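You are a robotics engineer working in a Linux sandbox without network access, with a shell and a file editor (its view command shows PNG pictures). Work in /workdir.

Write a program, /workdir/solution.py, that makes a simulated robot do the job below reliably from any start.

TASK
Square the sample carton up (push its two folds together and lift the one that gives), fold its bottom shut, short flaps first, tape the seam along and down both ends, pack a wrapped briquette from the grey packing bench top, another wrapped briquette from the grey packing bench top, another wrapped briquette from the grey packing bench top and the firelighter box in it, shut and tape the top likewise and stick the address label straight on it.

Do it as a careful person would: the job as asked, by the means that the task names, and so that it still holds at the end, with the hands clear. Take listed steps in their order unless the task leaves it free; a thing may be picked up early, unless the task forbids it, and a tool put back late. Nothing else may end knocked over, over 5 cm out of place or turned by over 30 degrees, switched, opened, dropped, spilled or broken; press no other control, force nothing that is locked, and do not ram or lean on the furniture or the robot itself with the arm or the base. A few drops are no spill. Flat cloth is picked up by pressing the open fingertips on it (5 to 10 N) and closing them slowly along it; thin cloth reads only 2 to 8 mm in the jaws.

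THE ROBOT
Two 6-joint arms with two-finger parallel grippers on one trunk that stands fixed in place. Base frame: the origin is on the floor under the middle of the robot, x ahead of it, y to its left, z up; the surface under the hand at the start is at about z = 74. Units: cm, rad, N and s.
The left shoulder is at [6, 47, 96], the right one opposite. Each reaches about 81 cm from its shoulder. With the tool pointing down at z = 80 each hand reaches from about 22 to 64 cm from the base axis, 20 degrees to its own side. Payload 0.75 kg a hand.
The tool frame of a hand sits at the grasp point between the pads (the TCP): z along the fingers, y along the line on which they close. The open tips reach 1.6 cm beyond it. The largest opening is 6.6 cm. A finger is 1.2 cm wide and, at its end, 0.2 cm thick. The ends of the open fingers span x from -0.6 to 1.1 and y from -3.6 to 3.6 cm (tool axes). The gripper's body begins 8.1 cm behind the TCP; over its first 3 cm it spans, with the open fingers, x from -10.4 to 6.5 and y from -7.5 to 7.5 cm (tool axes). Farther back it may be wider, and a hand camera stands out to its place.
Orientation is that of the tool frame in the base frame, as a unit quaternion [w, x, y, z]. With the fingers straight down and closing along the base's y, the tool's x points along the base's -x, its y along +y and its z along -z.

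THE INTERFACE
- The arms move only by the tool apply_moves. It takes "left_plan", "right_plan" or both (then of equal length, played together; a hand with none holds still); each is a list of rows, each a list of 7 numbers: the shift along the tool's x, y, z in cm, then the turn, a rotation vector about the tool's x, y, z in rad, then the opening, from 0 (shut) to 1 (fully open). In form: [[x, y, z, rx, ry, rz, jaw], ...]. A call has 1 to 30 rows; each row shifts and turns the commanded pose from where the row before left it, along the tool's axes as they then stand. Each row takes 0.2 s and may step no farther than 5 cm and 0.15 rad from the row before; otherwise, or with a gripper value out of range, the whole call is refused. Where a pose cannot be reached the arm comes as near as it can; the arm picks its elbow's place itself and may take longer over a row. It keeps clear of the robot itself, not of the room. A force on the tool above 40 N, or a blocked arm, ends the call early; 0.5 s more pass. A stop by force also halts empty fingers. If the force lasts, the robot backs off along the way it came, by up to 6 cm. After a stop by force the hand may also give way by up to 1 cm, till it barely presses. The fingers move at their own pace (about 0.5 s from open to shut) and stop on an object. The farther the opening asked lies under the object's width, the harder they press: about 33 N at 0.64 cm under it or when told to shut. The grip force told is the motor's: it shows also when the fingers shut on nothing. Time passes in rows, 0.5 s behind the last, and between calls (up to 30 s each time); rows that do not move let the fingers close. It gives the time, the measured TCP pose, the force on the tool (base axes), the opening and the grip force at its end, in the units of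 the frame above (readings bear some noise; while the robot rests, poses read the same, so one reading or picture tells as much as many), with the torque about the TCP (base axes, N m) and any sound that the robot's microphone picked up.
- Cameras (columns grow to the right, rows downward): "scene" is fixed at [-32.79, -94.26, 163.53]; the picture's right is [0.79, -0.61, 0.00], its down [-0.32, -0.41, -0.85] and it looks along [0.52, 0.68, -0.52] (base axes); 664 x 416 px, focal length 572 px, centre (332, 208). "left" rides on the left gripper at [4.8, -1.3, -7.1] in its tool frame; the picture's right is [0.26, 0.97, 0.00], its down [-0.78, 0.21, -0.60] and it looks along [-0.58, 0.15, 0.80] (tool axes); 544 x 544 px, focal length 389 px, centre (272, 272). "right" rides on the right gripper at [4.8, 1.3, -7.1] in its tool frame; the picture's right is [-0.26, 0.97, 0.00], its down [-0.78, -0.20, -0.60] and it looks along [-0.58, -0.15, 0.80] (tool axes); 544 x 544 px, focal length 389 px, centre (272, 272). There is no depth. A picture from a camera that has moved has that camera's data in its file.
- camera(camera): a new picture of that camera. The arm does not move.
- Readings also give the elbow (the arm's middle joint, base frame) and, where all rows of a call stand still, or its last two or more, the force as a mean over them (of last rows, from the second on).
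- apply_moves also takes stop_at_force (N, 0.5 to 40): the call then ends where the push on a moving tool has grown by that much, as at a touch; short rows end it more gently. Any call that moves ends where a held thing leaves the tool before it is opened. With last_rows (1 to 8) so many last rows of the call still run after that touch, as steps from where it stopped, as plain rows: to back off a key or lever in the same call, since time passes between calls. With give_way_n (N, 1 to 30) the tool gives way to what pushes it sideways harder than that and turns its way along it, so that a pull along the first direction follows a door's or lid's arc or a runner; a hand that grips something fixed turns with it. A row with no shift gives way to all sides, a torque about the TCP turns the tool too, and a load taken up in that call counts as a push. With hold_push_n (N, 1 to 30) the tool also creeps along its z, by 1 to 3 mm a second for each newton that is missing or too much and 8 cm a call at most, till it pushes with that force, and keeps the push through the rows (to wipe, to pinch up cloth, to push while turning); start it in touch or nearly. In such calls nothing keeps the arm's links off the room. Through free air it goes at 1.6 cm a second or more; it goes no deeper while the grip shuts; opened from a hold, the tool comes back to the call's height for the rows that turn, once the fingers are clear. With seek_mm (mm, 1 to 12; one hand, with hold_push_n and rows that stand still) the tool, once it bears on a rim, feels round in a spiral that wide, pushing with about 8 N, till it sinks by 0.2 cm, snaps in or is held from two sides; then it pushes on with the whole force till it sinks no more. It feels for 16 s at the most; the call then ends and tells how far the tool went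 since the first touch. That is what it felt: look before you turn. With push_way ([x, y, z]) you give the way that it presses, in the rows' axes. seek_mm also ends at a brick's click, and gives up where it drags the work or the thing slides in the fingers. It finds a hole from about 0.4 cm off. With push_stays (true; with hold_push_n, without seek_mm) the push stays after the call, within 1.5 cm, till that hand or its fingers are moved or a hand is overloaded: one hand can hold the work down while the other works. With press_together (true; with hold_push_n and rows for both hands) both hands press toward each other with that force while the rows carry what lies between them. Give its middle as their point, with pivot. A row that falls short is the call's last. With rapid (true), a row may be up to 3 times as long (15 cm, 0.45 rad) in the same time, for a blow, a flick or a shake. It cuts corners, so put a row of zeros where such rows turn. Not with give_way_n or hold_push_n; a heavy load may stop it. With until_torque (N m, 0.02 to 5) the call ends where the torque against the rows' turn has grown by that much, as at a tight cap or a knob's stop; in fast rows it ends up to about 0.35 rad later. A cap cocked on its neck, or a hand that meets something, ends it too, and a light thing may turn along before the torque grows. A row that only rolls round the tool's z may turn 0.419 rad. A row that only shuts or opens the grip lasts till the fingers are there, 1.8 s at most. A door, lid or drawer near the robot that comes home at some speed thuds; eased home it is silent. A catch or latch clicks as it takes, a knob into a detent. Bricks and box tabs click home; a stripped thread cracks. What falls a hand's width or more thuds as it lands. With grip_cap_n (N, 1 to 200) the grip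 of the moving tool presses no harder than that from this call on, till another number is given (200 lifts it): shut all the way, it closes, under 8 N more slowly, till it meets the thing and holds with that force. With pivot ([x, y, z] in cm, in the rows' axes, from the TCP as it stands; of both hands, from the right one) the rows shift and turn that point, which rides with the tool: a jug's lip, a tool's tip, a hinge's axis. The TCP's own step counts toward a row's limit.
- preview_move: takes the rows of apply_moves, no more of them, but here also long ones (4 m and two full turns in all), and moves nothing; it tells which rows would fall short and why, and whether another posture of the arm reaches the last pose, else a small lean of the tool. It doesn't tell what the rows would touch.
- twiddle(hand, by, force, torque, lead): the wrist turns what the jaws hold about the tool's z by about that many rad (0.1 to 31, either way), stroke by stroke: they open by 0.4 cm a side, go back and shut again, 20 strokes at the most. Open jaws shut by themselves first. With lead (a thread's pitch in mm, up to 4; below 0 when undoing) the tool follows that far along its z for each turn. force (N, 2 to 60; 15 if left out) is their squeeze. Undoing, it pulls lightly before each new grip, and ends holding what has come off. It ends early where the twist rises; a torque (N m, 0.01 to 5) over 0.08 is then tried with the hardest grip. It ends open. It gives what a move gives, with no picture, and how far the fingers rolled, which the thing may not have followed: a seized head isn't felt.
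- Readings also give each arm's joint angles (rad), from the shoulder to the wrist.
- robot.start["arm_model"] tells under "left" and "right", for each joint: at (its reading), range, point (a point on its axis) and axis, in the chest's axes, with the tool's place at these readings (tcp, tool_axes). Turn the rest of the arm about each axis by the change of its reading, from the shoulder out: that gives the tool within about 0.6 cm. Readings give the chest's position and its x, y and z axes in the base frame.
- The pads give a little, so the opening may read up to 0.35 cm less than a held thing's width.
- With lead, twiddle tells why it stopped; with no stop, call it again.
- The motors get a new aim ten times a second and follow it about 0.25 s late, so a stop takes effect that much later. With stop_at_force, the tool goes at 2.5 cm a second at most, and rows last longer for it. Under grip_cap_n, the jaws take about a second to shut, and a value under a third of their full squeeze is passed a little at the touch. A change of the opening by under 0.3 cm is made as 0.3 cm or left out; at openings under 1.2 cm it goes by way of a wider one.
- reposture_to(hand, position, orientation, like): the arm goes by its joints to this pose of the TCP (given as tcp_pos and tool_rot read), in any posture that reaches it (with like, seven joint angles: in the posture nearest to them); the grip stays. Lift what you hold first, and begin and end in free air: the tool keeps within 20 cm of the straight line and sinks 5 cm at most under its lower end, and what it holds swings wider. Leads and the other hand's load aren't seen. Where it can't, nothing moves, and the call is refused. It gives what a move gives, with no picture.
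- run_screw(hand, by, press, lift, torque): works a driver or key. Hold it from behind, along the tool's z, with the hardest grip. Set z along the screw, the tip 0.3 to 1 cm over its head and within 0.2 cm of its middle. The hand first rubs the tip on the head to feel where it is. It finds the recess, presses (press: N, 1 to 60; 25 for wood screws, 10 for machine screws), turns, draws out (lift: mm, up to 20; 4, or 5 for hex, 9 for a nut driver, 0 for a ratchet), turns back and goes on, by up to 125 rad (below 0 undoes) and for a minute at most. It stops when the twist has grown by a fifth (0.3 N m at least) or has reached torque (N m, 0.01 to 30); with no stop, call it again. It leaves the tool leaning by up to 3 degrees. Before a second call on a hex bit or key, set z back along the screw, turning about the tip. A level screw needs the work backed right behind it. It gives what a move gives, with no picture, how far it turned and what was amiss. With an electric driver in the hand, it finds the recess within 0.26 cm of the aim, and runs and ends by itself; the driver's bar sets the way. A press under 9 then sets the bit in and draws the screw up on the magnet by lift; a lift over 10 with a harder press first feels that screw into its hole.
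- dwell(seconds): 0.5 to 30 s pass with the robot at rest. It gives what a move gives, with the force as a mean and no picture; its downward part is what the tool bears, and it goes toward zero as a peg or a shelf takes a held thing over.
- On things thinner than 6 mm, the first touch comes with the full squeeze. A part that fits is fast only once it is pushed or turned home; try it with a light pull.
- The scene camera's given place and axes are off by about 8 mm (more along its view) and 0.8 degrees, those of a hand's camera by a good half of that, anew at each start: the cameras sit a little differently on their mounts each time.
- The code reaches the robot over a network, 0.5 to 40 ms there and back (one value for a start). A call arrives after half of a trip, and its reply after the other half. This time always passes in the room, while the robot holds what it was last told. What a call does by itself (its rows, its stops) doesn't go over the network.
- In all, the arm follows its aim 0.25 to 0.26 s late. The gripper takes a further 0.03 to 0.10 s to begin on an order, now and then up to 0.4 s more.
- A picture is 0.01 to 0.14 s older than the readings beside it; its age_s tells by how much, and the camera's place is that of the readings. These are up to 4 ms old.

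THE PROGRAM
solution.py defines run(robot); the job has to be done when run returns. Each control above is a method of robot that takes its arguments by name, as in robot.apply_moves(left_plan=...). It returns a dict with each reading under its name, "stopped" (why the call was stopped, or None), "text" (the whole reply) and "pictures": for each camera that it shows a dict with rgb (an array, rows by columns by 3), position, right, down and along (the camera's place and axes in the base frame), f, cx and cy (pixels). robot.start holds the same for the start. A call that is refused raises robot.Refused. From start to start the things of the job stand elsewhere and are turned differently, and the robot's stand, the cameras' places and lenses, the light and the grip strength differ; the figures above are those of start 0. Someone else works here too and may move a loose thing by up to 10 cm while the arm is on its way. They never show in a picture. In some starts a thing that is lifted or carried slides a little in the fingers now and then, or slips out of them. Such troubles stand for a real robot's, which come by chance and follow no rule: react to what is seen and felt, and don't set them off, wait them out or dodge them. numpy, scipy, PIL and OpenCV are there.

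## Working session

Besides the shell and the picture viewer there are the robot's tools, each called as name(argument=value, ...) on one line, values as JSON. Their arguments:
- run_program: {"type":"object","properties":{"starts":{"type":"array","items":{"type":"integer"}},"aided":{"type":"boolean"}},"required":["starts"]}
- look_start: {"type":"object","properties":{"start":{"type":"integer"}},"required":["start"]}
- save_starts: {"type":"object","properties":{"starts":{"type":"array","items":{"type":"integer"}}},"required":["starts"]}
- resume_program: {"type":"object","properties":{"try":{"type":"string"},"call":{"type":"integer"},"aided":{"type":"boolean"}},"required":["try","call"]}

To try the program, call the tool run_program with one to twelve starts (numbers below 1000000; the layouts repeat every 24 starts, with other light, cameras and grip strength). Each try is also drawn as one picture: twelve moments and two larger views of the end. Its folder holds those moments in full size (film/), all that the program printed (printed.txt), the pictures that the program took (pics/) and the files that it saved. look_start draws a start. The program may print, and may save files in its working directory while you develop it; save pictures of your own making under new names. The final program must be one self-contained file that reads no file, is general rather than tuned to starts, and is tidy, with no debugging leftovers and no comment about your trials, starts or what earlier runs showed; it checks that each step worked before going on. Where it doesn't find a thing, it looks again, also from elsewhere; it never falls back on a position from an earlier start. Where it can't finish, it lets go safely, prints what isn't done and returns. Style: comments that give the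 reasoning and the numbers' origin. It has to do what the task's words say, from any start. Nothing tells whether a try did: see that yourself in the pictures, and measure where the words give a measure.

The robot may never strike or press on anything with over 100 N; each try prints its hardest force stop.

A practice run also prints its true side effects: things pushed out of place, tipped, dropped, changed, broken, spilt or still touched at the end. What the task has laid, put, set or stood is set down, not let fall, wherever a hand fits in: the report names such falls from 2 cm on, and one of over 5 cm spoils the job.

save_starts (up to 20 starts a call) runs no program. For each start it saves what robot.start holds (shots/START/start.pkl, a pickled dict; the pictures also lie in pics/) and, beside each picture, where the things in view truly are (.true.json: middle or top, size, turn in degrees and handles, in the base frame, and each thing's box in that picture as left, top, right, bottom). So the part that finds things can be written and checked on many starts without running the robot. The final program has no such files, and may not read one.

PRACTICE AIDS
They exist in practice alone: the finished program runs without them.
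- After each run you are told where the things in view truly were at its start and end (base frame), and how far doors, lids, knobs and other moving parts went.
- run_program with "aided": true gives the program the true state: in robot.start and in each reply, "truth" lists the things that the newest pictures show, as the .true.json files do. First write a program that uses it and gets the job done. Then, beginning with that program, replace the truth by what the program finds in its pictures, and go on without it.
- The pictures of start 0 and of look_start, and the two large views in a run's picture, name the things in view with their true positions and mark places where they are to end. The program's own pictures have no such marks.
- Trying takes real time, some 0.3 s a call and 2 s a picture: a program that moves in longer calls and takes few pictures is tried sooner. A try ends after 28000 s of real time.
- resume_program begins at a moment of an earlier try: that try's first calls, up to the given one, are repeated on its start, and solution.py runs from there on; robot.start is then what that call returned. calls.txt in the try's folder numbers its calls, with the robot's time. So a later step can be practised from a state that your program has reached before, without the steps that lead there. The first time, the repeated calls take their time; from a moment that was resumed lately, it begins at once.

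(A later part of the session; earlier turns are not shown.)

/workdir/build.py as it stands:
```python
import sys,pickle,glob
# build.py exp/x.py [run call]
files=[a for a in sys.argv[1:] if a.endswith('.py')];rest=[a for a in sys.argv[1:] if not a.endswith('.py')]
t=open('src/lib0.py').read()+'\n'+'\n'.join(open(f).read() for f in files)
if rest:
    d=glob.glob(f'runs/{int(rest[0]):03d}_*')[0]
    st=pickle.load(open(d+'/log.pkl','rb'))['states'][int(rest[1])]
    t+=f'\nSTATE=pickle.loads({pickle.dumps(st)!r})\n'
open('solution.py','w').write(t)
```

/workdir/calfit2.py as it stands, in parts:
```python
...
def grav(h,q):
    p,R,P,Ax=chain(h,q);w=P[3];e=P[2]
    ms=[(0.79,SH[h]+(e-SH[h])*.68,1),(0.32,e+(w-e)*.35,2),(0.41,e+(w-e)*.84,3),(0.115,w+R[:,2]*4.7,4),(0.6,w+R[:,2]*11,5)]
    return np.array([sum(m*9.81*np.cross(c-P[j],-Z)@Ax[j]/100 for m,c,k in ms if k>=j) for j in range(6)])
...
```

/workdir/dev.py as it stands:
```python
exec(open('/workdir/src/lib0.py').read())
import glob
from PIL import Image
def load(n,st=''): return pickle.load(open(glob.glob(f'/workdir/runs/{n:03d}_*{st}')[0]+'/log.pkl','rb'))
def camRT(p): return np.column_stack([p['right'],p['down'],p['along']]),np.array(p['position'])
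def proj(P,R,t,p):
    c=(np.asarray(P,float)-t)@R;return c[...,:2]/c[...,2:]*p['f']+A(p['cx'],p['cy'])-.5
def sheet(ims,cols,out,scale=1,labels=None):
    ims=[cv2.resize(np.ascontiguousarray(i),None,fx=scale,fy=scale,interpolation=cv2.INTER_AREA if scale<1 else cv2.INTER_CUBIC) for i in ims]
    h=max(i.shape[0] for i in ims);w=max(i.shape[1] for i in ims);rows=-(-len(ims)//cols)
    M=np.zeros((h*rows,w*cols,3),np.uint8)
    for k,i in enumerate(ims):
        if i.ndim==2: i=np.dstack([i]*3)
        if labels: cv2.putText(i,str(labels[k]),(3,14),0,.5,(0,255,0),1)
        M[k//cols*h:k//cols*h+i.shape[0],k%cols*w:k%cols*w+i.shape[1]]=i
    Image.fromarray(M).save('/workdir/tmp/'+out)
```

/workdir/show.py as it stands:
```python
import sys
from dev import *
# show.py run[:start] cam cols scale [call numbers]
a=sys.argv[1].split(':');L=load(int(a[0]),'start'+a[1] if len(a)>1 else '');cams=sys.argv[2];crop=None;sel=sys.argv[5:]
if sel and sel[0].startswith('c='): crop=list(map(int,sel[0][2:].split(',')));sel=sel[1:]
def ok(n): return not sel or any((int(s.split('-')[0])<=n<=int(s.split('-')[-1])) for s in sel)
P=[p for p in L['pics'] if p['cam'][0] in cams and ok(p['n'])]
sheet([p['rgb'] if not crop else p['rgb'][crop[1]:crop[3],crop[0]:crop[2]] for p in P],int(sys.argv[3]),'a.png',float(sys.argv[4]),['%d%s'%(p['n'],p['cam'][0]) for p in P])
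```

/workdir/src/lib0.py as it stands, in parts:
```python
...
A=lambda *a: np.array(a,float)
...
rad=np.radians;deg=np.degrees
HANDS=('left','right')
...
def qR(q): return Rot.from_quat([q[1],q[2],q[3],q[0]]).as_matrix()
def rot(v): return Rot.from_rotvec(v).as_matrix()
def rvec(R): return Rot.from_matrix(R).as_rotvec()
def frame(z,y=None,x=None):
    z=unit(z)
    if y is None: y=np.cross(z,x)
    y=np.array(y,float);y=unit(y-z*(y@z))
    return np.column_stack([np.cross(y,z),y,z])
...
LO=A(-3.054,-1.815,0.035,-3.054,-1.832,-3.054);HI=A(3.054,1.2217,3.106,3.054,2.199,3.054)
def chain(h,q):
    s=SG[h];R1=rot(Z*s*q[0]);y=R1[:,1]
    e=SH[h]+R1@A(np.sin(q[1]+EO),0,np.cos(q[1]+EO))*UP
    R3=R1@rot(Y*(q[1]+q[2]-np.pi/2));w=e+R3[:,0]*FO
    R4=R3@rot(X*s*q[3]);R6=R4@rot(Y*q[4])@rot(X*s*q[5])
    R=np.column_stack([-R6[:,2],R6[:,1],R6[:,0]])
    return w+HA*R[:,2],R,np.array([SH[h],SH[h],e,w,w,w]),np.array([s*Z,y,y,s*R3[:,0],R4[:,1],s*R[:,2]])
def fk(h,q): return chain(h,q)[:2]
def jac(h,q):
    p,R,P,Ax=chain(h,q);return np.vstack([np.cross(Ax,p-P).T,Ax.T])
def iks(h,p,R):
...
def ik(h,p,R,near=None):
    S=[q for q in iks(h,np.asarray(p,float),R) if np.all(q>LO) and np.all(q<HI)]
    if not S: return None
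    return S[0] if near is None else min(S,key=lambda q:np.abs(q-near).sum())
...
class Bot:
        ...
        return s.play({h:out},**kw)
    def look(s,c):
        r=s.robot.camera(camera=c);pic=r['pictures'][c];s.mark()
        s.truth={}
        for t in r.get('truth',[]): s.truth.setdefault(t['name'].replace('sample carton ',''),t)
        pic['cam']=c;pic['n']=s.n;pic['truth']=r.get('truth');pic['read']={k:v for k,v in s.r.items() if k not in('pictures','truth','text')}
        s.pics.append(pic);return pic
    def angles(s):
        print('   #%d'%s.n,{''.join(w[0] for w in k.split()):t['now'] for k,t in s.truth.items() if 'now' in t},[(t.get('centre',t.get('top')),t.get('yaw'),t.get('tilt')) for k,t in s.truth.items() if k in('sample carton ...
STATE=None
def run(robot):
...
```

```bash
cd /workdir; head -22 runs/005*/printed.txt; python3 show.py 5 lr 3 1 1-12
```

```text
#1 l cmd [32. 20. 95.] d [ 0.2   0.06 -0.31] r0.7 F [ 3.8 -2.7  0.7] gap 0.0  
#1 r cmd [ 32. -12. 103.] d [ 0.11 -0.02  0.56] r1.0 F [0.1 0.4 1.7] gap 6.6  
#3 l cmd [32. 20. 95.] d [ 0.08 -0.04 -0.31] r0.7 F [ 1.4 -1.4 -1.3] gap 6.6  
[[-1.   -0.    0.  ]
 [ 0.    0.67  0.74]
 [-0.    0.74 -0.67]] [array([ 0.74,  0.58,  1.95,  1.62,  0.58, -0.68]), array([ 0.74,  0.58,  1.95, -1.53, -0.58,  2.46])]
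#5 l cmd [34.5 34.5 80. ] d [ 0.36 -0.4   0.52] r0.9 F [1.8 0.  1.2] gap 6.6  
#5 r cmd [34.5  -4.98 87.52] d [-0.1  -0.15  0.3 ] r0.2 F [-2.1 -2.7  0.6] gap 6.6  
#6 l cmd [34.5 34.1 75.6] d [ 0.33 -0.14  0.49] r0.7 F [-0.4 -0.2  2. ] gap 6.6  
#6 r cmd [34.5  -4.48 77.82] d [0.39 0.26 1.14] r1.1 F [-0.3 -0.9  8.7] gap 6.48  
#9 r cmd [34.5  -2.48 77.82] d [0.16 0.07 0.72] r0.8 F [-1.2 -3.   4.2] gap 6.56  
   #10 {'rw': 2.0, 'lw': 2.0, 'bw': 178.0, 'rtf': -0.0, 'ltf': 0.0, 'lbf': 0.0, 'btf': 0.0, 'bbf': 0.0} [([34.5, 21.5, 74.4], -90.0, 1), ([30.0, 21.4, 82.0], -90.0, None), ([35.9, 46.9, 76.9], 10.0, 0)]
#11 r cmd [34.5  -1.78 79.52] d [-0.24 -0.46 -1.09] r1.4 F [ 0.4 -0.2 -2.5] gap 6.6  
   #12 {'rw': 2.0, 'lw': 2.0, 'bw': 178.0, 'rbf': -0.0, 'rtf': -0.0, 'ltf': 0.0, 'lbf': 0.0, 'bbf': 0.0, 'btf': 0.0} [([34.6, 21.5, 74.5], -90.0, 2), ([30.1, 21.4, 82.1], -90.0, None)]
#13 r cmd [34.5  -0.7  82.27] d [-0.19 -0.44 -1.15] r1.5 F [ 1.1  0.2 -2.8] gap 6.6  
   #14 {'rw': 2.0, 'lw': 2.0, 'bw': 178.0, 'rbf': -0.0, 'rtf': -0.0, 'ltf': 0.0, 'lbf': 0.0, 'bbf': 0.0, 'btf': 0.0} [([34.6, 21.6, 74.2], -90.0, 0), ([30.1, 21.6, 81.8], -90.0, None)]
#15 r cmd [34.5   1.56 86.18] d [-0.01 -0.4  -1.26] r1.7 F [-0.2 -0.8 -2.6] gap 6.6  
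   #16 {'lw': 2.0, 'rw': 2.0, 'bw': 178.0, 'ltf': 0.0, 'lbf': 0.0, 'rtf': -0.0, 'rbf': -0.0, 'btf': 0.0} [([34.6, 21.6, 74.2], -90.0, 0), ([30.1, 21.6, 81.8], -90.0, None), ([35.9, 46.9, 76.9], 10.0, 0)]
#17 r cmd [34.5   5.02 89.08] d [ 0.1  -0.37 -0.31] r0.7 F [-1.9 -1.7 -0.9] gap 6.6  
   #18 {'lw': 2.0, 'ltf': 0.0, 'lbf': 0.0, 'bw': 178.0, 'rw': 2.0, 'fbf': -0.0, 'btf': 0.0, 'bbf': 0.0} [([34.6, 21.6, 74.2], -90.0, 0), ([30.1, 21.6, 81.8], -90.0, None), ([35.9, 46.9, 76.9], 10.0, 0)]
#19 r cmd [34.5  11.52 90.82] d [ 0.2  -0.25  0.22] r0.4 F [-1.9 -4.1  1.3] gap 6.6  
   #20 {'lw': 2.0, 'ltf': 0.0, 'lbf': 0.0, 'fbf': -0.0, 'bw': 178.0, 'rw': 2.0, 'btf': 0.0, 'bbf': 0.0} [([34.6, 21.6, 74.2], -90.0, 0), ([30.1, 21.6, 81.8], -90.0, None), ([35.9, 46.9, 76.9], 10.0, 0)]
```

View /workdir/tmp/a.png

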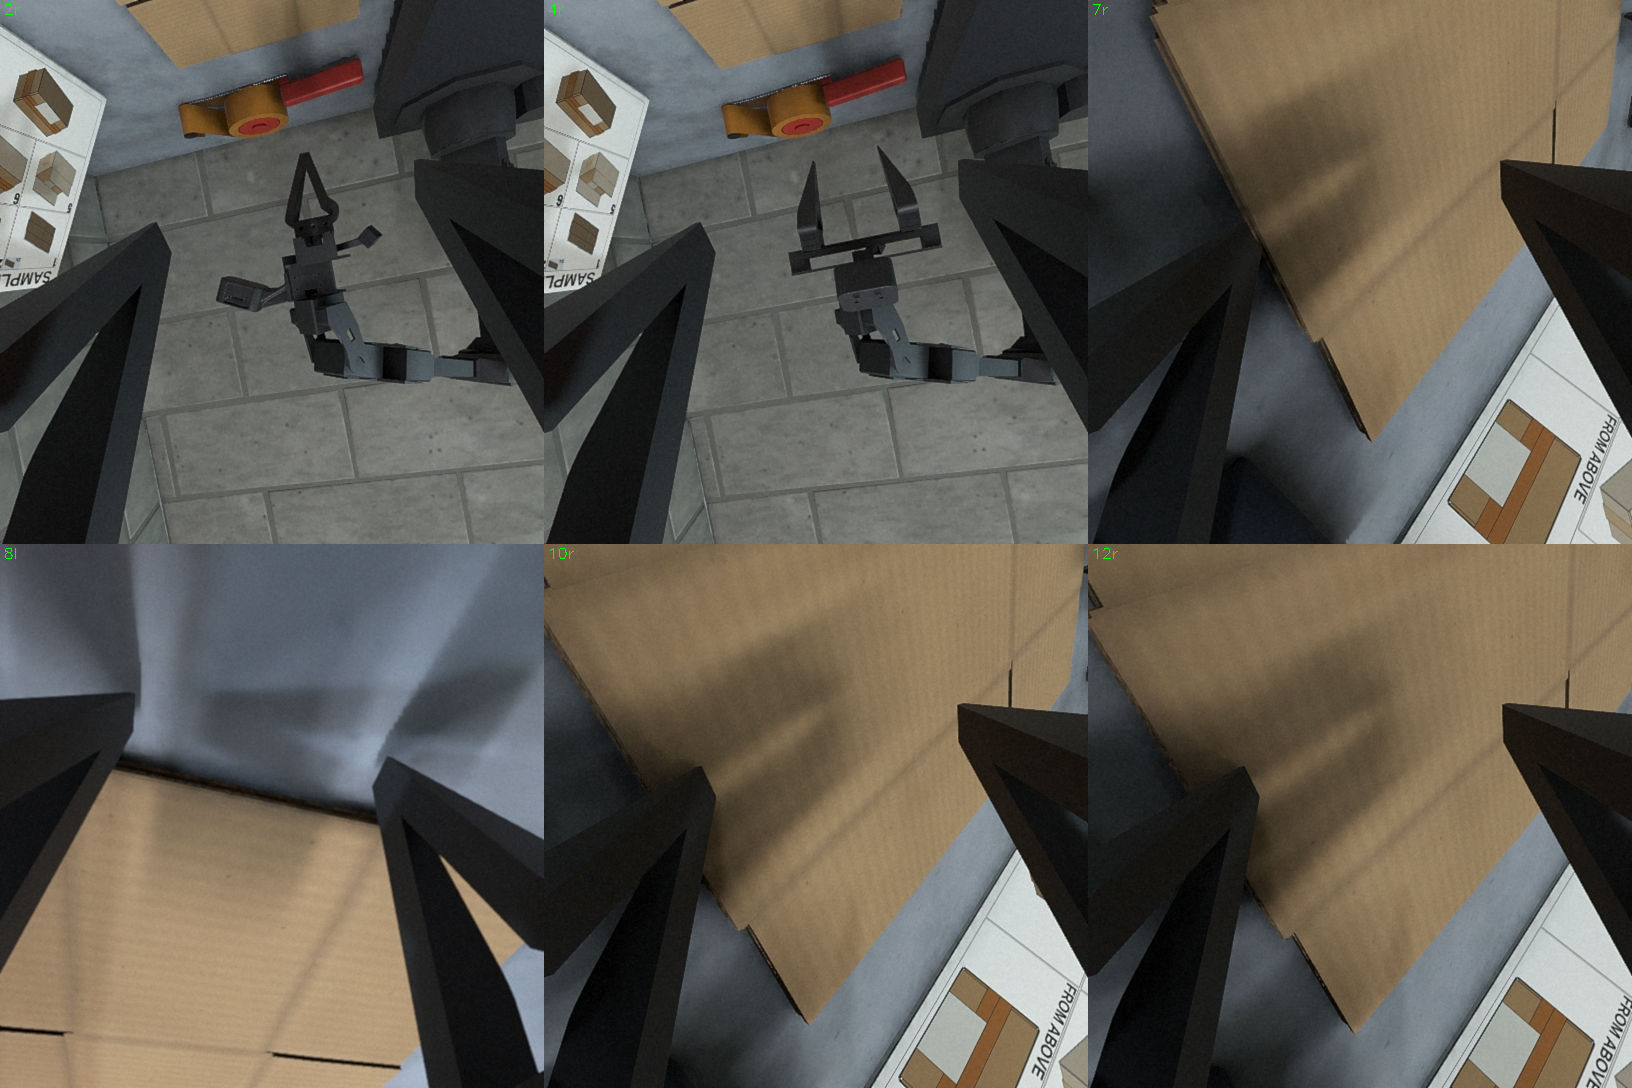

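```bash
cd /workdir; cat > servo.py <<'E'
from calfit2 import grav
from dev import *
rows=[]
for st in(10,18,13):
    L=load(4,f'start{st}')
    for h in HANDS:
        prev=None;R_=[]
        for cmd,r,kw in L['log']:
            q=np.delete(r[h+'_joint angles'],2);qc=ik(h,*cmd[h],q)
            if prev is not None and np.abs(qc-prev).max()>.01:
                tau=jac(h,q).T@np.r_[np.array(r[h+'_ft_force'])/100,r[h+'_wrist_torque']]
                R_.append((q-qc,tau,grav(h,q),qc-prev))
            prev=qc
        E,T,G,D=np.array(R_).transpose(1,0,2)
        print(st,h,len(E))
        for j in range(6):
            ok=np.abs(D[:,j])>.06
            M=np.c_[np.sign(D[ok,j]),G[ok,j],np.ones(ok.sum())*(j==0)];c=np.linalg.lstsq(M,deg(E[ok,j]),rcond=None)[0]
            M2=np.c_[E[:,j],G[:,j]];c2=np.linalg.lstsq(M2,T[:,j],rcond=None)[0]
            print('   j',j,'err=',c.round(3),'sd %.2f'%(M@c-deg(E[ok,j])).std(),' tau=',c2,'sd %.3f'%(M2@c2-T[:,j]).std(),'g',G[:,j].std().round(2))
E
python3 servo.py; python3 show.py 5 r 2 3.5 c=200,130,450,400 2 4
```

```text
10 left 38
   j 0 err= [ 0.01  0.   -0.31] sd 0.31  tau= [4.69 0.  ] sd 0.259 g 0.0
   j 1 err= [-0.42 -0.01  0.  ] sd 0.31  tau= [6.57 0.04] sd 0.207 g 1.61
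   j 2 err= [-0.36  0.13  0.  ] sd 0.13  tau= [106.01  -0.26] sd 0.404 g 0.18
   j 3 err= [-0.26 -1.57  0.  ] sd 0.32  tau= [3.67 0.29] sd 0.129 g 0.2
   j 4 err= [-0.2  -0.75  0.  ] sd 0.20  tau= [19.97 -0.41] sd 0.503 g 0.15
   j 5 err= [-0.23 -0.    0.  ] sd 0.40  tau= [ 0.15 -0.  ] sd 0.027 g 0.0
10 right 22
   j 0 err= [ 0.11  0.   -0.15] sd 0.32  tau= [-5.8  0. ] sd 0.433 g 0.0
   j 1 err= [-0.41 -0.02  0.  ] sd 0.22  tau= [3.85 0.04] sd 0.418 g 1.71
   j 2 err= [-0.34  0.07  0.  ] sd 0.25  tau= [103.55  -0.11] sd 0.635 g 0.23
   j 3 err= [ 0.05 -0.44  0.  ] sd 0.55  tau= [3.55 0.07] sd 0.150 g 0.29
   j 4 err= [-0.15  0.2   0.  ] sd 0.24  tau= [-1.01 -0.23] sd 0.598 g 0.19
   j 5 err= [-0.34  0.    0.  ] sd 0.55  tau= [1.14 0.  ] sd 0.024 g 0.0
18 left 38
   j 0 err= [ 0.07  0.   -0.11] sd 0.40  tau= [-1.29  0.  ] sd 0.242 g 0.0
   j 1 err= [-0.43 -0.01  0.  ] sd 0.36  tau= [6.56 0.05] sd 0.266 g 1.61
   j 2 err= [-0.45  0.12  0.  ] sd 0.22  tau= [101.13  -0.21] sd 0.554 g 0.19
   j 3 err= [-0.07 -1.27  0.  ] sd 0.30  tau= [5.44 0.3 ] sd 0.161 g 0.2
   j 4 err= [-0.25 -0.59  0.  ] sd 0.20  tau= [10.52 -0.54] sd 0.624 g 0.15
   j 5 err= [-0.25  0.    0.  ] sd 0.53  tau= [0.71 0.  ] sd 0.024 g 0.0
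18 right 22
   j 0 err= [ 0.17  0.   -0.17] sd 0.36  tau= [2.37 0.  ] sd 0.356 g 0.0
   j 1 err= [-0.45 -0.03  0.  ] sd 0.25  tau= [7.04 0.04] sd 0.459 g 1.71
   j 2 err= [-0.3   0.08  0.  ] sd 0.31  tau= [91.81 -0.11] sd 0.780 g 0.23
   j 3 err= [ 0.01 -0.74  0.  ] sd 0.51  tau= [2.2 0.1] sd 0.136 g 0.29
   j 4 err= [-0.31  0.21  0.  ] sd 0.32  tau= [ 2.23 -0.35] sd 0.610 g 0.19
   j 5 err= [-0.5  0.   0. ] sd 0.51  tau= [ 1.67 -0.  ] sd 0.025 g 0.0
13 left 33
   j 0 err= [ 0.03  0.   -0.18] sd 0.29  tau= [4.04 0.  ] sd 0.304 g 0.0
   j 1 err= [-0.28  0.01  0.  ] sd 0.29  tau= [5.61 0.01] sd 0.288 g 1.92
   j 2 err= [-0.3   0.08  0.  ] sd 0.30  tau= [70.92 -0.12] sd 0.615 g 0.21
   j 3 err= [-0.12 -0.61  0.  ] sd 0.27  tau= [-0.96  0.17] sd 0.115 g 0.21
   j 4 err= [-0.22 -0.48  0.  ] sd 0.25  tau= [-18.88  -1.68] sd 0.382 g 0.17
   j 5 err= [-0.17  0.    0.  ] sd 0.37  tau= [ 1.42 -0.  ] sd 0.023 g 0.0
13 right 25
   j 0 err= [ 0.12  0.   -0.23] sd 0.32  tau= [-13.81   0.  ] sd 0.291 g 0.0
   j 1 err= [-0.43  0.02  0.  ] sd 0.25  tau= [2.23 0.01] sd 0.433 g 1.19
   j 2 err= [-0.48  0.01  0.  ] sd 0.29  tau= [73.83  0.01] sd 0.576 g 0.27
   j 3 err= [-0.12 -0.59  0.  ] sd 0.43  tau= [0.21 0.2 ] sd 0.154 g 0.29
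   j 4 err= [-0.23  0.59  0.  ] sd 0.33  tau= [2.18 0.62] sd 0.526 g 0.19
   j 5 err= [-0.01  0.    0.  ] sd 0.33  tau= [ 1.30e+00 -9.23e+13] sd 0.031 g 0.0
```

View /workdir/tmp/a.png

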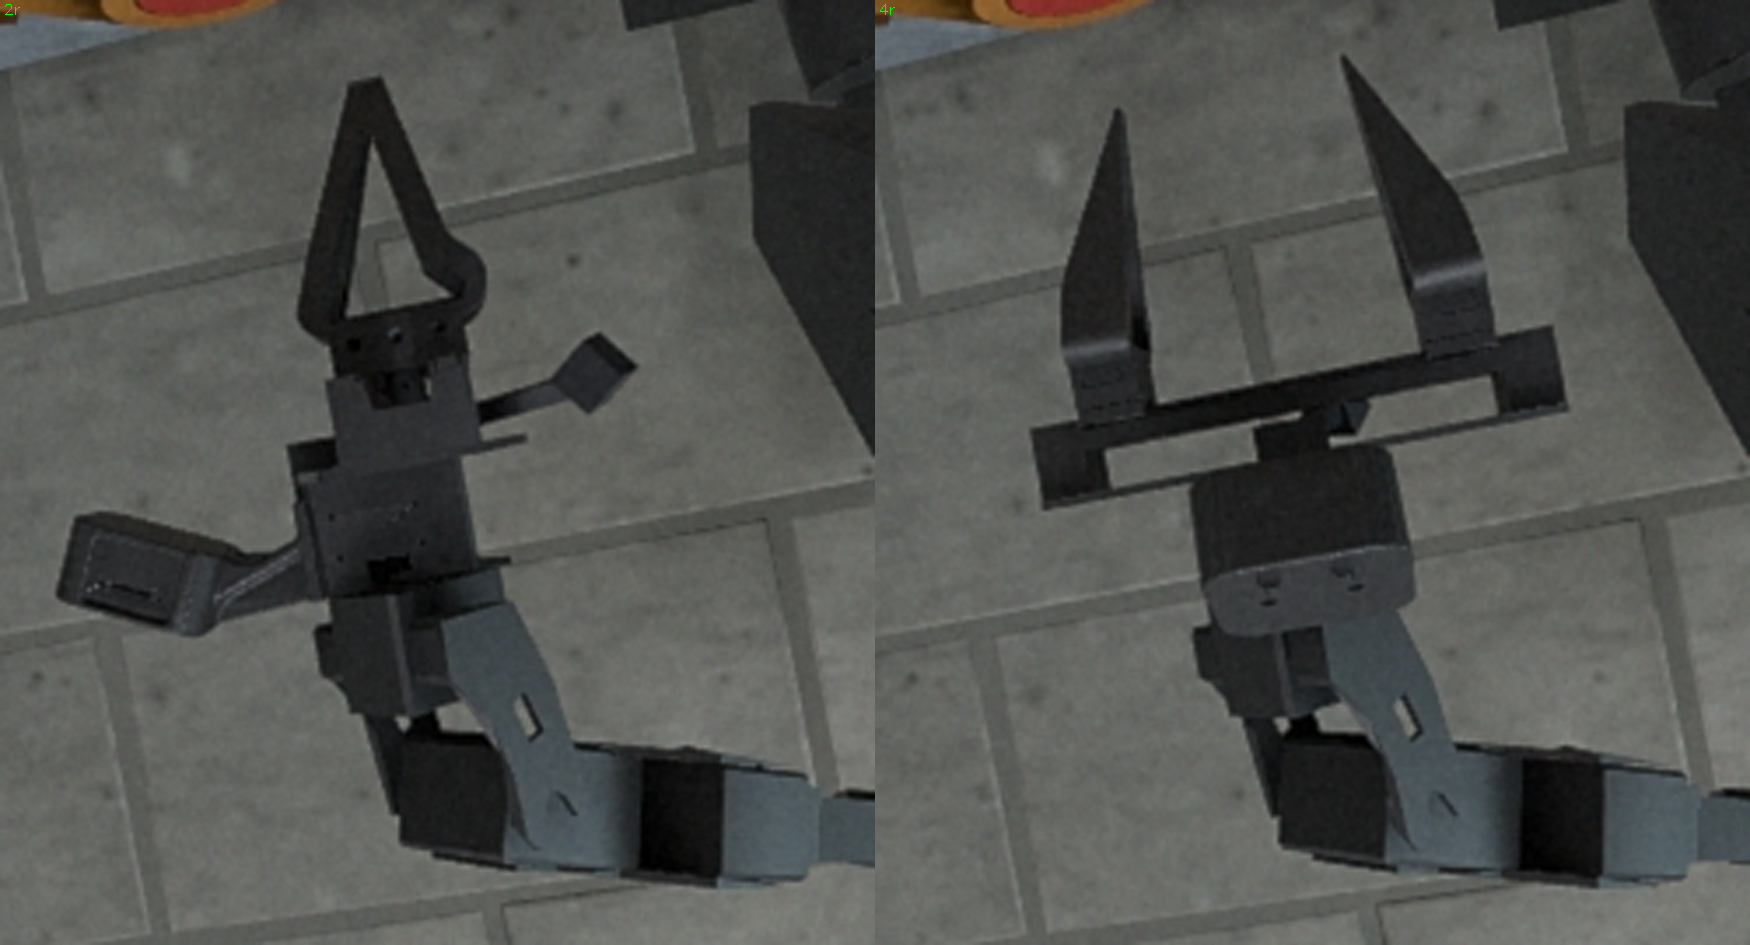

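```bash
cd /workdir; cat > servo.py <<'E'
from calfit2 import grav
from dev import *
for st in(10,18,13):
    L=load(4,f'start{st}');s0=pickle.load(open(f'shots/{st}/start.pkl','rb'))
    for h in HANDS:
        prev=None;R_=[];p0=np.array(s0[h+'_tcp_pos'])
        for cmd,r,kw in L['log']:
            q=np.delete(r[h+'_joint angles'],2);qc=ik(h,*cmd[h],q)
            if prev is not None and np.abs(qc-prev).max()>.01:
                tau=jac(h,q).T@np.r_[np.array(r[h+'_ft_force'])/100,r[h+'_wrist_torque']]
                R_.append((cmd[h],q,tau,grav(h,q),qc-prev))
            prev=qc
        Q,T,G,D=np.array([r[1:] for r in R_]).transpose(1,0,2)
        def err(x):
            B=rot(x[:3]);return deg(Q-np.array([ik(h,p0+x[3:6]+B@(r[0][0]-p0),B@r[0][1],r[1]) for r in R_]))
        def f(x): return ((err(x)-x[6:12]*np.sign(D)-x[12:]*G)*(np.abs(D)>.05)).ravel()
        r=least_squares(lambda x:np.r_[f(x),x[12:]*.01],np.zeros(18));x=r.x;E=rad(err(x))
        print(st,h,'R0',deg(rvec(rot(x[:3])@qR(s0[h+'_tool_rot'])@frame(-Z,Y).T)),x[3:6],'fric',x[6:12],'sag',x[12:],'sd',f(x).reshape(-1,6).std(0))
        c=[np.linalg.lstsq(np.c_[E[:,j],G[:,j]],T[:,j],rcond=1e-6) for j in range(6)]
        print('      k',np.array([a[0][0] for a in c]),np.array([a[0][1] for a in c]),'tau',np.median(T*np.sign(D),0),(T*np.sign(D)).std(0))
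E
python3 servo.py
```

```text
10 left R0 [-0.19 -0.11 -0.31] [-0.04 -0.01  0.64] fric [-0.17 -0.54 -0.4  -0.23 -0.17 -0.21] sag [ 0.    0.13  0.14  0.29 -0.09  0.  ] sd [0.2  0.12 0.08 0.16 0.13 0.26]
      k [  7.5    2.18 106.39   0.45   3.09   0.38] [ 0.    0.03 -0.27  0.21 -0.58 -0.  ] tau [-0.01  0.   -0.79 -0.02 -0.19 -0.01] [0.26 0.25 0.31 0.14 0.52 0.03]
10 right R0 [ 0.2 -0.1  0.3] [ 0.03 -0.03  0.63] fric [-0.11 -0.56 -0.42 -0.2  -0.1  -0.1 ] sag [0.   0.14 0.1  0.56 0.57 0.  ] sd [0.11 0.13 0.2  0.35 0.16 0.4 ]
      k [ 25.82   6.15 101.86   1.18 -30.8    1.16] [ 0.    0.02 -0.15  0.02  0.1   0.  ] tau [-0.15  0.05 -1.   -0.05  0.41 -0.02] [0.46 0.45 0.43 0.15 0.56 0.02]
18 left R0 [-0.08 -0.27 -0.27] [ 0.04 -0.08  0.81] fric [-0.16 -0.56 -0.52 -0.14 -0.2  -0.22] sag [0.   0.18 0.16 0.47 0.3  0.  ] sd [0.15 0.16 0.14 0.15 0.14 0.27]
      k [  6.38   1.3  104.85  -8.73  -7.57   1.14] [ 0.    0.04 -0.28  0.3  -0.56  0.  ] tau [-0.03  0.02 -0.96 -0.07 -0.09 -0.01] [0.25 0.32 0.3  0.17 0.64 0.02]
18 right R0 [ 0.43 -0.33  0.37] [-0.04 -0.04  0.95] fric [-0.13 -0.63 -0.4  -0.23 -0.24 -0.22] sag [-0.    0.18  0.15  0.71  0.43  0.  ] sd [0.11 0.16 0.21 0.23 0.16 0.29]
      k [ 42.56   7.11 113.57  -5.85 -19.32   2.14] [ 0.    0.02 -0.26  0.18 -0.08 -0.  ] tau [-0.05  0.03 -1.02  0.02  0.51 -0.02] [0.36 0.49 0.32 0.15 0.57 0.02]
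13 left R0 [-0.18 -0.03 -0.17] [ 0.05 -0.06  0.5 ] fric [-0.12 -0.42 -0.38 -0.1  -0.19 -0.17] sag [-0.    0.11  0.14  0.72  0.28  0.  ] sd [0.17 0.19 0.22 0.15 0.18 0.25]
      k [ 12.38   6.17  85.04  -4.5  -37.79   1.04] [ 0.   -0.   -0.22  0.25 -1.31 -0.  ] tau [-0.09  0.01 -0.78 -0.02  0.38 -0.  ] [0.29 0.29 0.3  0.12 0.42 0.03]
13 right R0 [ 0.02 -0.2   0.38] [0.01 0.05 0.76] fric [-0.06 -0.51 -0.52 -0.2  -0.24 -0.03] sag [0.   0.15 0.1  0.48 0.3  0.  ] sd [0.15 0.17 0.25 0.24 0.2  0.27]
      k [  2.73   6.36  74.81   6.09 -10.88   1.95] [ 0.    0.   -0.1   0.11  0.72  0.  ] tau [ 0.03 -0.05 -0.84 -0.04  0.02 -0.01] [0.31 0.43 0.35 0.16 0.56 0.03]
```

```bash
cd /workdir; python3 - <<'E'
t=open('src/lib0.py').read()
i=t.index("CAL={h:");j=t.index("    def look(s,c):")
new='''MASS=((0.79,1),(0.32,2),(0.41,3),(0.115,4),(0.6,5))
def grav(h,q):
    p,R,P,Ax=chain(h,q);w=P[3];e=P[2];s=P[0]
    C=(s+(e-s)*.68,e+(w-e)*.35,e+(w-e)*.84,w+R[:,2]*4.7,w+R[:,2]*11);g=np.zeros(6)
    for (m,k),c in zip(MASS,C):
        d=c-P[:k+1];g[:k+1]+=m*.0981*(d[:,0]*Ax[:k+1,1]-d[:,1]*Ax[:k+1,0])
    return g
FRIC=rad([.12,.53,.42,.18,.18,.15]);SAG=rad([0,.15,.13,.5,.3,0])
CAL={h:(np.zeros(6),np.zeros(3)) for h in HANDS}
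def usecal(st):
    C={18:(([.12,.1,-.3,.07,.72,2.3],[.14,.03,-.18]),([.39,.06,.18,-1.08,-.07,1.4],[.13,-.1,-.18]))}[st]
    for h,c in zip(HANDS,C): CAL[h]=(rad(c[0]),np.array(c[1]))
def tfk(h,q):
    p,R=fk(h,q+CAL[h][0]);return p+CAL[h][1],R
def tiks(h,p,R,m=.02):
    S=[q-CAL[h][0] for q in iks(h,np.asarray(p,float)-CAL[h][1],R)]
    return [q for q in S if np.all(q>LO+m) and np.all(q<HI-m)]
def tik(h,p,R,near):
    S=tiks(h,p,R)
    return min(S,key=lambda q:np.abs(q-near).sum()) if S else None
class Fail(Exception): pass
class Bot:
    def __init__(s,robot,state=None):
        s.robot=robot;s.r=robot.start;s.log=[];s.pics=[];s.n=0;s.states={}
        if state:
            s.n,s.qa,s.raw,s.dir,s.jaw,s.mem=state
            if 'left_tcp_pos' not in s.r: s.r=robot.dwell(seconds=0.5);s.mark()
        else:
            s.qa={h:s.q(h) for h in HANDS};s.jaw={h:1. for h in HANDS};s.mem={};s.raw={};s.dir={}
            for h in HANDS: s.repost(h,s.q(h))
    def aim(s,h): return tfk(h,s.qa[h])
    def pose(s,h): return tfk(h,s.q(h))
    def q(s,h): return np.delete(np.array(s.r[h+'_joint angles']),2)
    def force(s,h): return np.array(s.r.get(h+'_mean force',s.r[h+'_ft_force']))
    def gap(s,h): return s.r[h+'_finger_gap']
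    def mark(s):
        s.n+=1;s.states[s.n]=pickle.loads(pickle.dumps((s.n,s.qa,s.raw,s.dir,s.jaw,s.mem)))
    def save(s):
        pickle.dump(dict(log=s.log,pics=s.pics,states=s.states),open('log.pkl','wb'))
    def repost(s,h,q):
        s.qa[h]=q;s.dir[h]=np.zeros(6);qc=q-SAG*grav(h,q);p,R=s.raw[h]=fk(h,qc);x,y,z,w=Rot.from_matrix(R).as_quat()
        s.r=s.robot.reposture_to(hand=h,position=p.tolist(),orientation=[w,x,y,z],like=np.insert(qc,2,0).tolist());s.mark()
        print(f'#{s.n} repost',h,deg(s.q(h)-q))
    def play(s,paths,quiet=False,**kw):
        n=max(len(v) for v in paths.values())
        for i in range(0,n,30):
            plans={}
            for h,v in paths.items():
                v=v+[v[-1]]*(n-len(v));p,R=s.raw[h];rows=[]
                for q,j in v[i:i+30]:
                    s.dir[h]=np.clip(s.dir[h]+(q-s.qa[h])/.003,-1,1);s.qa[h]=q
                    p1,R1=fk(h,q-SAG*grav(h,q)+FRIC*s.dir[h])
                    rows.append([float(a) for a in(*(R.T@(p1-p)),*rvec(R.T@R1),j)]);p,R=p1,R1
                plans[h+'_plan']=rows;s.raw[h]=(p,R);s.jaw[h]=j
            s.r=s.robot.apply_moves(**plans,**kw)
            s.log.append((s.n+1,list(paths),dict(s.qa),dict(s.dir),{k:v for k,v in s.r.items() if k not in('pictures','truth')},kw))
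            extra={k:v for k,v in s.r.items() if not k.startswith(('left_','right_','chest')) and k not in('t','text','truth','pictures','stopped') and 'allow' not in k}
            if not quiet or s.r['stopped'] or extra:
              for h in paths:
                p,R=s.pose(h);a,B=s.aim(h)
                print(f'#{s.n+1} {h[0]}',a.round(1),'d',(p-a).round(1),'r%.1f'%deg(np.linalg.norm(rvec(R.T@B))),'F',s.force(h).round(0),'g',s.gap(h),s.r['stopped'] or '',extra or '')
            if s.r['stopped']:
                for h in paths: s.qa[h]=s.q(h);s.raw[h]=fk(h,s.q(h)-SAG*grav(h,s.q(h)))
            s.mark()
            if s.r['stopped']: return False
        return True
    def go(s,step=2.5,turn=.1,wait=0,quiet=False,**kw):
        W={h:kw.pop(h) for h in HANDS if h in kw};paths={h:[] for h in W}
        W={h:(w if isinstance(w,list) else [w]) for h,w in W.items()}
        cur={h:(*s.aim(h),s.jaw[h]) for h in W};Q=dict(s.qa)
        for k in range(max(len(w) for w in W.values())):
            tg={};n=1
            for h,w in W.items():
                t=tuple(w[min(k,len(w)-1)])+(None,)*3;t=[c if a is None else a for a,c in zip(t,cur[h])];t[0]=np.array(t[0],float);tg[h]=t
                n=max(n,int(np.ceil(max(np.linalg.norm(t[0]-cur[h][0])/step,np.linalg.norm(rvec(cur[h][1].T@t[1]))/turn)-1e-6)))
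            for h in W:
                p,R,_=cur[h];v=rvec(R.T@tg[h][1])
                for i in range(1,n+1):
                    q=tik(h,p+(tg[h][0]-p)*i/n,R@rot(v*i/n),Q[h])
                    if q is None or np.abs(q-Q[h]).max()>1.2: raise Fail(f'IK {h} {k} {i} {tg[h][0]} {Q[h]} {q}')
                    paths[h].append((q,tg[h][2]));Q[h]=q
            cur=tg
        for h in W: paths[h]+=[paths[h][-1]]*wait
        return s.play(paths,quiet,**kw)
    def jgo(s,h,p,R,jaw=None,near=None,**kw):
        q0=s.qa[h];q=tik(h,p,R,q0 if near is None else near)
        if q is None: raise Fail(f'IK {h} {p} {iks(h,np.array(p,float),R)}')
        m=int(np.abs(q-q0).sum()/.015)+1;Q=[q0+(q-q0)*i/m for i in range(1,m+1)];W=[fk(h,a) for a in Q];out=[];c=fk(h,q0);qc=q0
        for i,w in enumerate(W):
            if i==m-1 or np.linalg.norm(W[i+1][0]-c[0])>3 or np.linalg.norm(rvec(c[1].T@W[i+1][1]))>.1 or np.abs(Q[i+1]-qc).max()>.15: out.append((Q[i],s.jaw[h] if jaw is None else jaw));c=w;qc=Q[i]
        return s.play({h:out},**kw)
'''
open('src/lib0.py','w').write(t[:i]+new+t[j:])
E
cat > exp/sq.py <<'E'
usecal(18)
def main(b):
    yL=32.5;x=34.5
    RL=frame([0,-.15,-1],X)
    s=rad(55);RR=frame([0,np.cos(s),-np.sin(s)],x=-X)
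    up=RR[:,1]*np.sign(RR[2,1])
    tip=lambda y,z:A(x,y,z)+up*3.3-RR[:,2]*1.6
    RL=frame([0,.2,-1],X)
    b.go(left=([x,yL+2,80],RL),right=(tip(-6,84),RR))
    b.go(left=([x,yL+1.2,75.6],RL),right=(tip(-5.5,74.1),RR),step=1)
    b.go(left=([x,yL+0.2,75.6],RL),step=.3)
    for y in(-4,-3.2,-2.4):
        b.go(right=(tip(y,74.1+(y+4)*.7),),step=.2);b.look('right');b.angles()
    for a in(20,40,60,90,110):
        a0=a-20 if a!=90 else 60
        b.go(right=[(tip(10.5-13*np.cos(rad(t)),74.3+13*np.sin(rad(t))),) for t in np.linspace(max(a0,10),a,4)],step=.7);b.look('scene');b.angles()
    for a in(90,70,50):
        b.go(right=[(tip(10.5-13*np.cos(rad(t)),74.3+13*np.sin(rad(t))),) for t in np.linspace(a+20,a,4)],step=.7);b.look('scene');b.angles()
E
python3 build.py exp/sq.py
```

```text
(no output)
```

run_program(starts=[18], aided=true)

```text
start 18: the program ran to its end; ended at 38 s after 27 calls; force stops 0; side effects: order carton right is still touched; order carton left is still touched; picture: runs/006_start18/film.png
truly, at the start (base frame, cm): wrapped briquette middle [27.0, -18.9, 75.9], turned 2.0 degrees; sample carton inside top [30.0, 21.5, 81.8], turned -90.0 degrees; wrapped briquette middle [27.0, -26.3, 75.9], turned 4.0 degrees; wrapped briquette middle [27.0, -11.5, 75.9], turned 0.0 degrees; firelighter box middle [46.0, -27.4, 75.5], turned 174.0 degrees; address label middle [44.5, -14.5, 81.5], turned -90.0 degrees; sample carton left wall middle [34.5, 25.0, 74.8], turned to 2.0 degrees (shut 90.0, open 0.0); sample carton left top flap middle [43.0, 25.0, 74.8], turned to 0.0 degrees (shut 90.0, open 0.0); sample carton front top flap middle [43.4, 21.5, 74.2], turned to 0.0 degrees (shut 90.0, open 0.0); sample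 carton back wall middle [34.5, 6.5, 75.1], turned to 178.0 degrees (shut 90.0, open 0.0); sample carton back top flap middle [43.4, 6.5, 75.1], turned to 0.0 degrees (shut 90.0, open 0.0); sample carton left bottom flap middle [26.0, 25.0, 74.8], turned to 0.0 degrees (shut 90.0, open 0.0); sample carton front bottom flap middle [25.6, 21.5, 74.2], turned to 0.0 degrees (shut 90.0, open 0.0); sample carton right wall middle [34.5, 3.0, 74.4], turned to 2.0 degrees (shut 90.0, open 0.0); sample carton back bottom flap middle [25.6, 6.5, 75.1], turned to 0.0 degrees (shut 90.0, open 0.0); label feeder middle [47.1, -14.5, 77.7], turned -90.0 degrees
truly, at the end (base frame, cm): wrapped briquette middle [27.0, -18.9, 75.9], turned 2.0 degrees; sample carton inside top [30.4, 27.5, 84.8], turned -93.0 degrees; wrapped briquette middle [27.0, -26.3, 75.9], turned 4.0 degrees; wrapped briquette middle [27.0, -11.5, 75.9], turned 0.0 degrees; firelighter box middle [46.0, -27.4, 75.5], turned 174.0 degrees; address label middle [44.5, -14.5, 81.5], turned -90.0 degrees; sample carton right wall middle [34.0, 7.4, 83.5], turned to 2.0 degrees (shut 90.0, open 0.0); sample carton left wall middle [35.0, 28.5, 77.1], turned to 2.0 degrees (shut 90.0, open 0.0); sample carton back wall middle [34.2, 11.0, 83.0], turned to 178.0 degrees (shut 90.0, open 0.0); sample carton right top flap middle [42.5, 7.1, 83.5], turned to -0.0 degrees (shut 90.0, open 0.0); sample carton right bottom flap middle [25.5, 7.8, 83.5], turned to -0.0 degrees (shut 90.0, open 0.0); sample carton left top flap middle [43.4, 28.1, 77.1], turned to 0.0 degrees (shut 90.0, open 0.0); sample carton back top flap middle [43.0, 10.6, 83.1], turned to 0.0 degrees (shut 90.0, open 0.0); red tape gun middle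 [35.9, 46.9, 76.9], turned 10.0 degrees; sample carton left bottom flap middle [26.5, 28.9, 77.1], turned to 0.0 degrees (shut 90.0, open 0.0); sample carton back bottom flap middle [25.3, 11.4, 83.0], turned to 0.0 degrees (shut 90.0, open 0.0)
truly, parts that move: sample carton left wall turns from 90 (shut) to 0 (open) degrees: 2 at the start, 2 to 2 on the way, 2 at the end; sample carton left top flap turns from 90 (shut) to 0 (open) degrees: 0 at the start, 0 to 0 on the way, 0 at the end; sample carton front top flap turns from 90 (shut) to 0 (open) degrees: 0 at the start, 0 to 0 on the way, 0 at the end; sample carton back wall turns from 90 (shut) to 0 (open) degrees: 178 at the start, 178 to 178 on the way, 178 at the end; sample carton back top flap turns from 90 (shut) to 0 (open) degrees: 0 at the start, 0 to 0 on the way, 0 at the end; sample carton left bottom flap turns from 90 (shut) to 0 (open) degrees: 0 at the start, 0 to 0 on the way, 0 at the end; sample carton front bottom flap turns from 90 (shut) to 0 (open) degrees: 0 at the start, 0 to 0 on the way, 0 at the end; sample carton right wall turns from 90 (shut) to 0 (open) degrees: 2 at the start, 2 to 2 on the way, 2 at the end
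.  -1.1 -0.4] r1.1 F [ -3. -11.   1.] g 6.6  
   #11 {'rw': 2.0, 'lw': 2.0, 'bw': 178.0, 'rtf': -0.0, 'rbf': -0.0, 'ltf': 0.0, 'lbf': 0.0, 'btf': 0.0, 'bbf': 0.0, 'ftf': 0.0} [([30.5, 22.5, 82.0], -89.0, None)]
#12 r [34.5  0.1 81.9] d [ 1.3 -1.5 -1.1] r2.2 F [ 0. -9. -4.] g 6.6  
   #13 {'rw': 2.0, 'lw': 2.0, 'bw': 178.0, 'rtf': -0.0, 'rbf': -0.0, 'ltf': 0.0, 'lbf': 0.0, 'btf': 0.0, 'bbf': 0.0, 'ftf': 0.0} [([30.5, 23.2, 82.8], -89.0, None)]
#14 r [34.5  2.3 85.9] d [ 0.4 -0.3 -0.4] r0.8 F [ 0. -3. -2.] g 6.6  
   #15 {'rw': 2.0, 'bw': 178.0, 'lw': 2.0, 'rbf': -0.0, 'rtf': -0.0, 'ltf': 0.0, 'lbf': 0.0, 'bbf': 0.0, 'btf': 0.0, 'ftf': 0.0} [([30.3, 24.9, 84.8], -89.0, None)]
#16 r [34.5  5.8 88.8] d [0.3 0.  0.3] r0.4 F [-3. -6. -0.] g 6.6  
   #17 {'rw': 2.0, 'bw': 178.0, 'lw': 2.0, 'rtf': -0.0, 'rbf': -0.0, 'btf': 0.0, 'bbf': 0.0, 'ltf': 0.0, 'lbf': 0.0, 'ftf': 0.0} [([30.1, 26.3, 85.9], -90.0, None)]
#18 r [34.5 12.3 90.5] d [ 3.3 -2.1  0.5] r2.1 F [ -5. -25.   4.] g 6.6  
   #19 {'rw': 2.0, 'bw': 178.0, 'lw': 2.0, 'rtf': -0.0, 'btf': 0.0, 'rbf': -0.0, 'bbf': 0.0, 'ltf': 0.0, 'lbf': 0.0, 'ftf': 0.0} [([31.1, 28.6, 86.6], -86.0, None)]
#20 r [34.5 16.7 89.7] d [ 8.7 -4.8  1.4] r6.0 F [ 0. -0. -0.] g 6.6 stopped in row 10 (right hand): the arm was blocked (hand on something outside); the commanded pose is now the measured one {'stops so far': 1, 'stopped in row 10 (right hand)': 'the arm was blocked (hand on something outside); the commanded pose is now the measured one'}
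   #21 {'rw': 2.0, 'bw': 178.0, 'rtf': -0.0, 'lw': 2.0, 'btf': 0.0, 'ltf': 0.0, 'rbf': -0.0, 'lbf': 0.0, 'bbf': 0.0} [([32.0, 29.3, 86.6], -77.0, None), ([35.9, 46.9, 76.9], 10.0, 0)]
#22 r [34.5 12.3 90.5] d [ 1.1 -0.7 -0.4] r1.0 F [4. 2. 2.] g 6.6  {'stops so far': 1}
   #23 {'rw': 2.0, 'bw': 178.0, 'lw': 2.0, 'rtf': -0.0, 'btf': 0.0, 'rbf': -0.0, 'bbf': 0.0, 'ltf': 0.0, 'lbf': 0.0} [([30.8, 30.7, 86.4], -91.0, None), ([35.9, 46.9, 76.9], 10.0, 0)]
#24 r [34.5  7.8 89.7] d [-0.3 -0.  -0.7] r0.7 F [ 4.  5. -2.] g 6.6  {'stops so far': 1}
   #25 {'rw': 2.0, 'bw': 178.0, 'lw': 2.0, 'rtf': -0.0, 'rbf': -0.0, 'btf': 0.0, 'bbf': 0.0, 'ltf': 0.0, 'lbf': 0.0} [([30.5, 29.2, 85.8], -93.0, None), ([35.9, 46.9, 76.9], 10.0, 0)]
#26 r [34.5  3.9 87.5] d [-0.2 -0.1 -0.7] r0.9 F [ 3.  5. -2.] g 6.6  {'stops so far': 1}
   #27 {'rw': 2.0, 'lw': 2.0, 'bw': 178.0, 'rtf': -0.0, 'rbf': -0.0, 'ltf': 0.0, 'btf': 0.0, 'lbf': 0.0, 'bbf': 0.0} [([30.4, 27.5, 84.8], -93.0, None), ([35.9, 46.9, 76.9], 10.0, 0)]
```

```bash
cd /workdir; head -12 runs/006*/printed.txt | cut -c1-150; python3 - <<'E'
t=open('src/lib0.py').read()
i=t.index("    def angles(s):");j=t.index("STATE=None")
t=t[:i]+'''    def angles(s,*cams):
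        T={} if cams else s.truth
        for c in cams: s.look(c);T.update(s.truth)
        d={''.join(w[0] for w in k.split()):t['now'] for k,t in T.items() if 'now' in t}
        w=d.pop('bw',None);w=None if w is None else 180-w;w=d.pop('lw',w);w=d.pop('rw',w)
        print('   #%d wall'%s.n,w,' '.join(f'{k}={v:g}' for k,v in sorted(d.items())),*[(t.get('centre',t.get('top')),t.get('yaw'),t.get('tilt')) for k,t in T.items() if k in('sample carton','inside')])
'''+t[j:]
open('src/lib0.py','w').write(t)
E
cat > exp/sq.py <<'E'
usecal(18)
def main(b):
    x=34.5
    for tl,tr in((0,0),(-5,5),(-3,-3),(3,3)):
        b.look('scene');t=b.truth['inside'];yL=t['top'][1]+11;x=t['top'][0]+4.5
        # finger side faces slope 17 deg
        RL=frame([0,-np.sin(rad(17-tl)),-np.cos(rad(17-tl))],X)
        RR=frame([0,np.sin(rad(17-tr)),-np.cos(rad(17-tr))],-X)
        pl=lambda y,z:A(x,y,z)-RL@A(-.5,0,1.6)
        pr=lambda y,z:A(x,y,z)-RR@A(-.5,0,1.6)
        b.go(left=(pl(yL+2,80),RL),right=(pr(yL-39,82),RR),quiet=True)
        b.go(left=(pl(yL+1,74.2),),right=(pr(yL-38,74.3),),step=1,quiet=True)
        for d,z in((1,0),(3,0),(4,1),(5,3)):
            b.go(left=(pl(yL-d*.6,74.2),),right=(pr(yL-37+d,74.3+z),),step=.3);b.angles('scene')
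        b.go(left=(pl(yL-.3,74.2),),right=(pr(yL-36.5,74.3),),step=.5,quiet=True)
        b.go(left=(pl(yL+1,75),),right=(pr(yL-38,75),),step=.5,quiet=True)
E
python3 build.py exp/sq.py
```

```text
#1 repost left [ 0.    0.    0.   -0.11  0.    0.  ]
#2 repost right [0.   0.   0.   0.06 0.   0.  ]
#3 l [34.5 34.5 80. ] d [-0.   0.1  0. ] r0.1 F [ 0. -1.  1.] g 6.6  
#3 r [34.5 -4.2 87.2] d [0.1 0.1 0.1] r0.2 F [-0. -1.  1.] g 6.6  
#4 l [34.5 33.7 75.6] d [0.  0.1 0.1] r0.1 F [-2.  1.  2.] g 6.6  
#4 r [34.5 -3.7 77.3] d [0.1 0.1 0.3] r0.2 F [-2. -2.  1.] g 6.6  
#5 l [34.5 32.7 75.6] d [-0.   0.   0.1] r0.2 F [-3.  2.  1.] g 6.6  
#6 r [34.5 -2.2 77.3] d [ 0.3 -0.3  0.1] r0.5 F [-3. -4.  2.] g 6.6  
   #7 {'rw': 2.0, 'lw': 2.0, 'bw': 178.0, 'rtf': -0.0, 'rbf': -0.0, 'ltf': 0.0, 'lbf': 0.0, 'btf': 0.0, 'bbf': 0.0, 'ftf': 0.0} [([30.1, 21.7, 81.8], 
#8 r [34.5 -1.4 77.9] d [ 0.6 -0.8 -0.2] r0.8 F [-3. -8.  1.] g 6.6  
   #9 {'rw': 2.0, 'lw': 2.0, 'bw': 178.0, 'rtf': -0.0, 'rbf': -0.0, 'ltf': 0.0, 'lbf': 0.0, 'btf': 0.0, 'bbf': 0.0, 'ftf': 0.0} [([30.3, 22.1, 82.0], 
#10 r [34.5 -0.6 78.4] d [ 1.  -1.1 -0.4] r1.1 F [ -3. -11.   1.] g 6.6  
```

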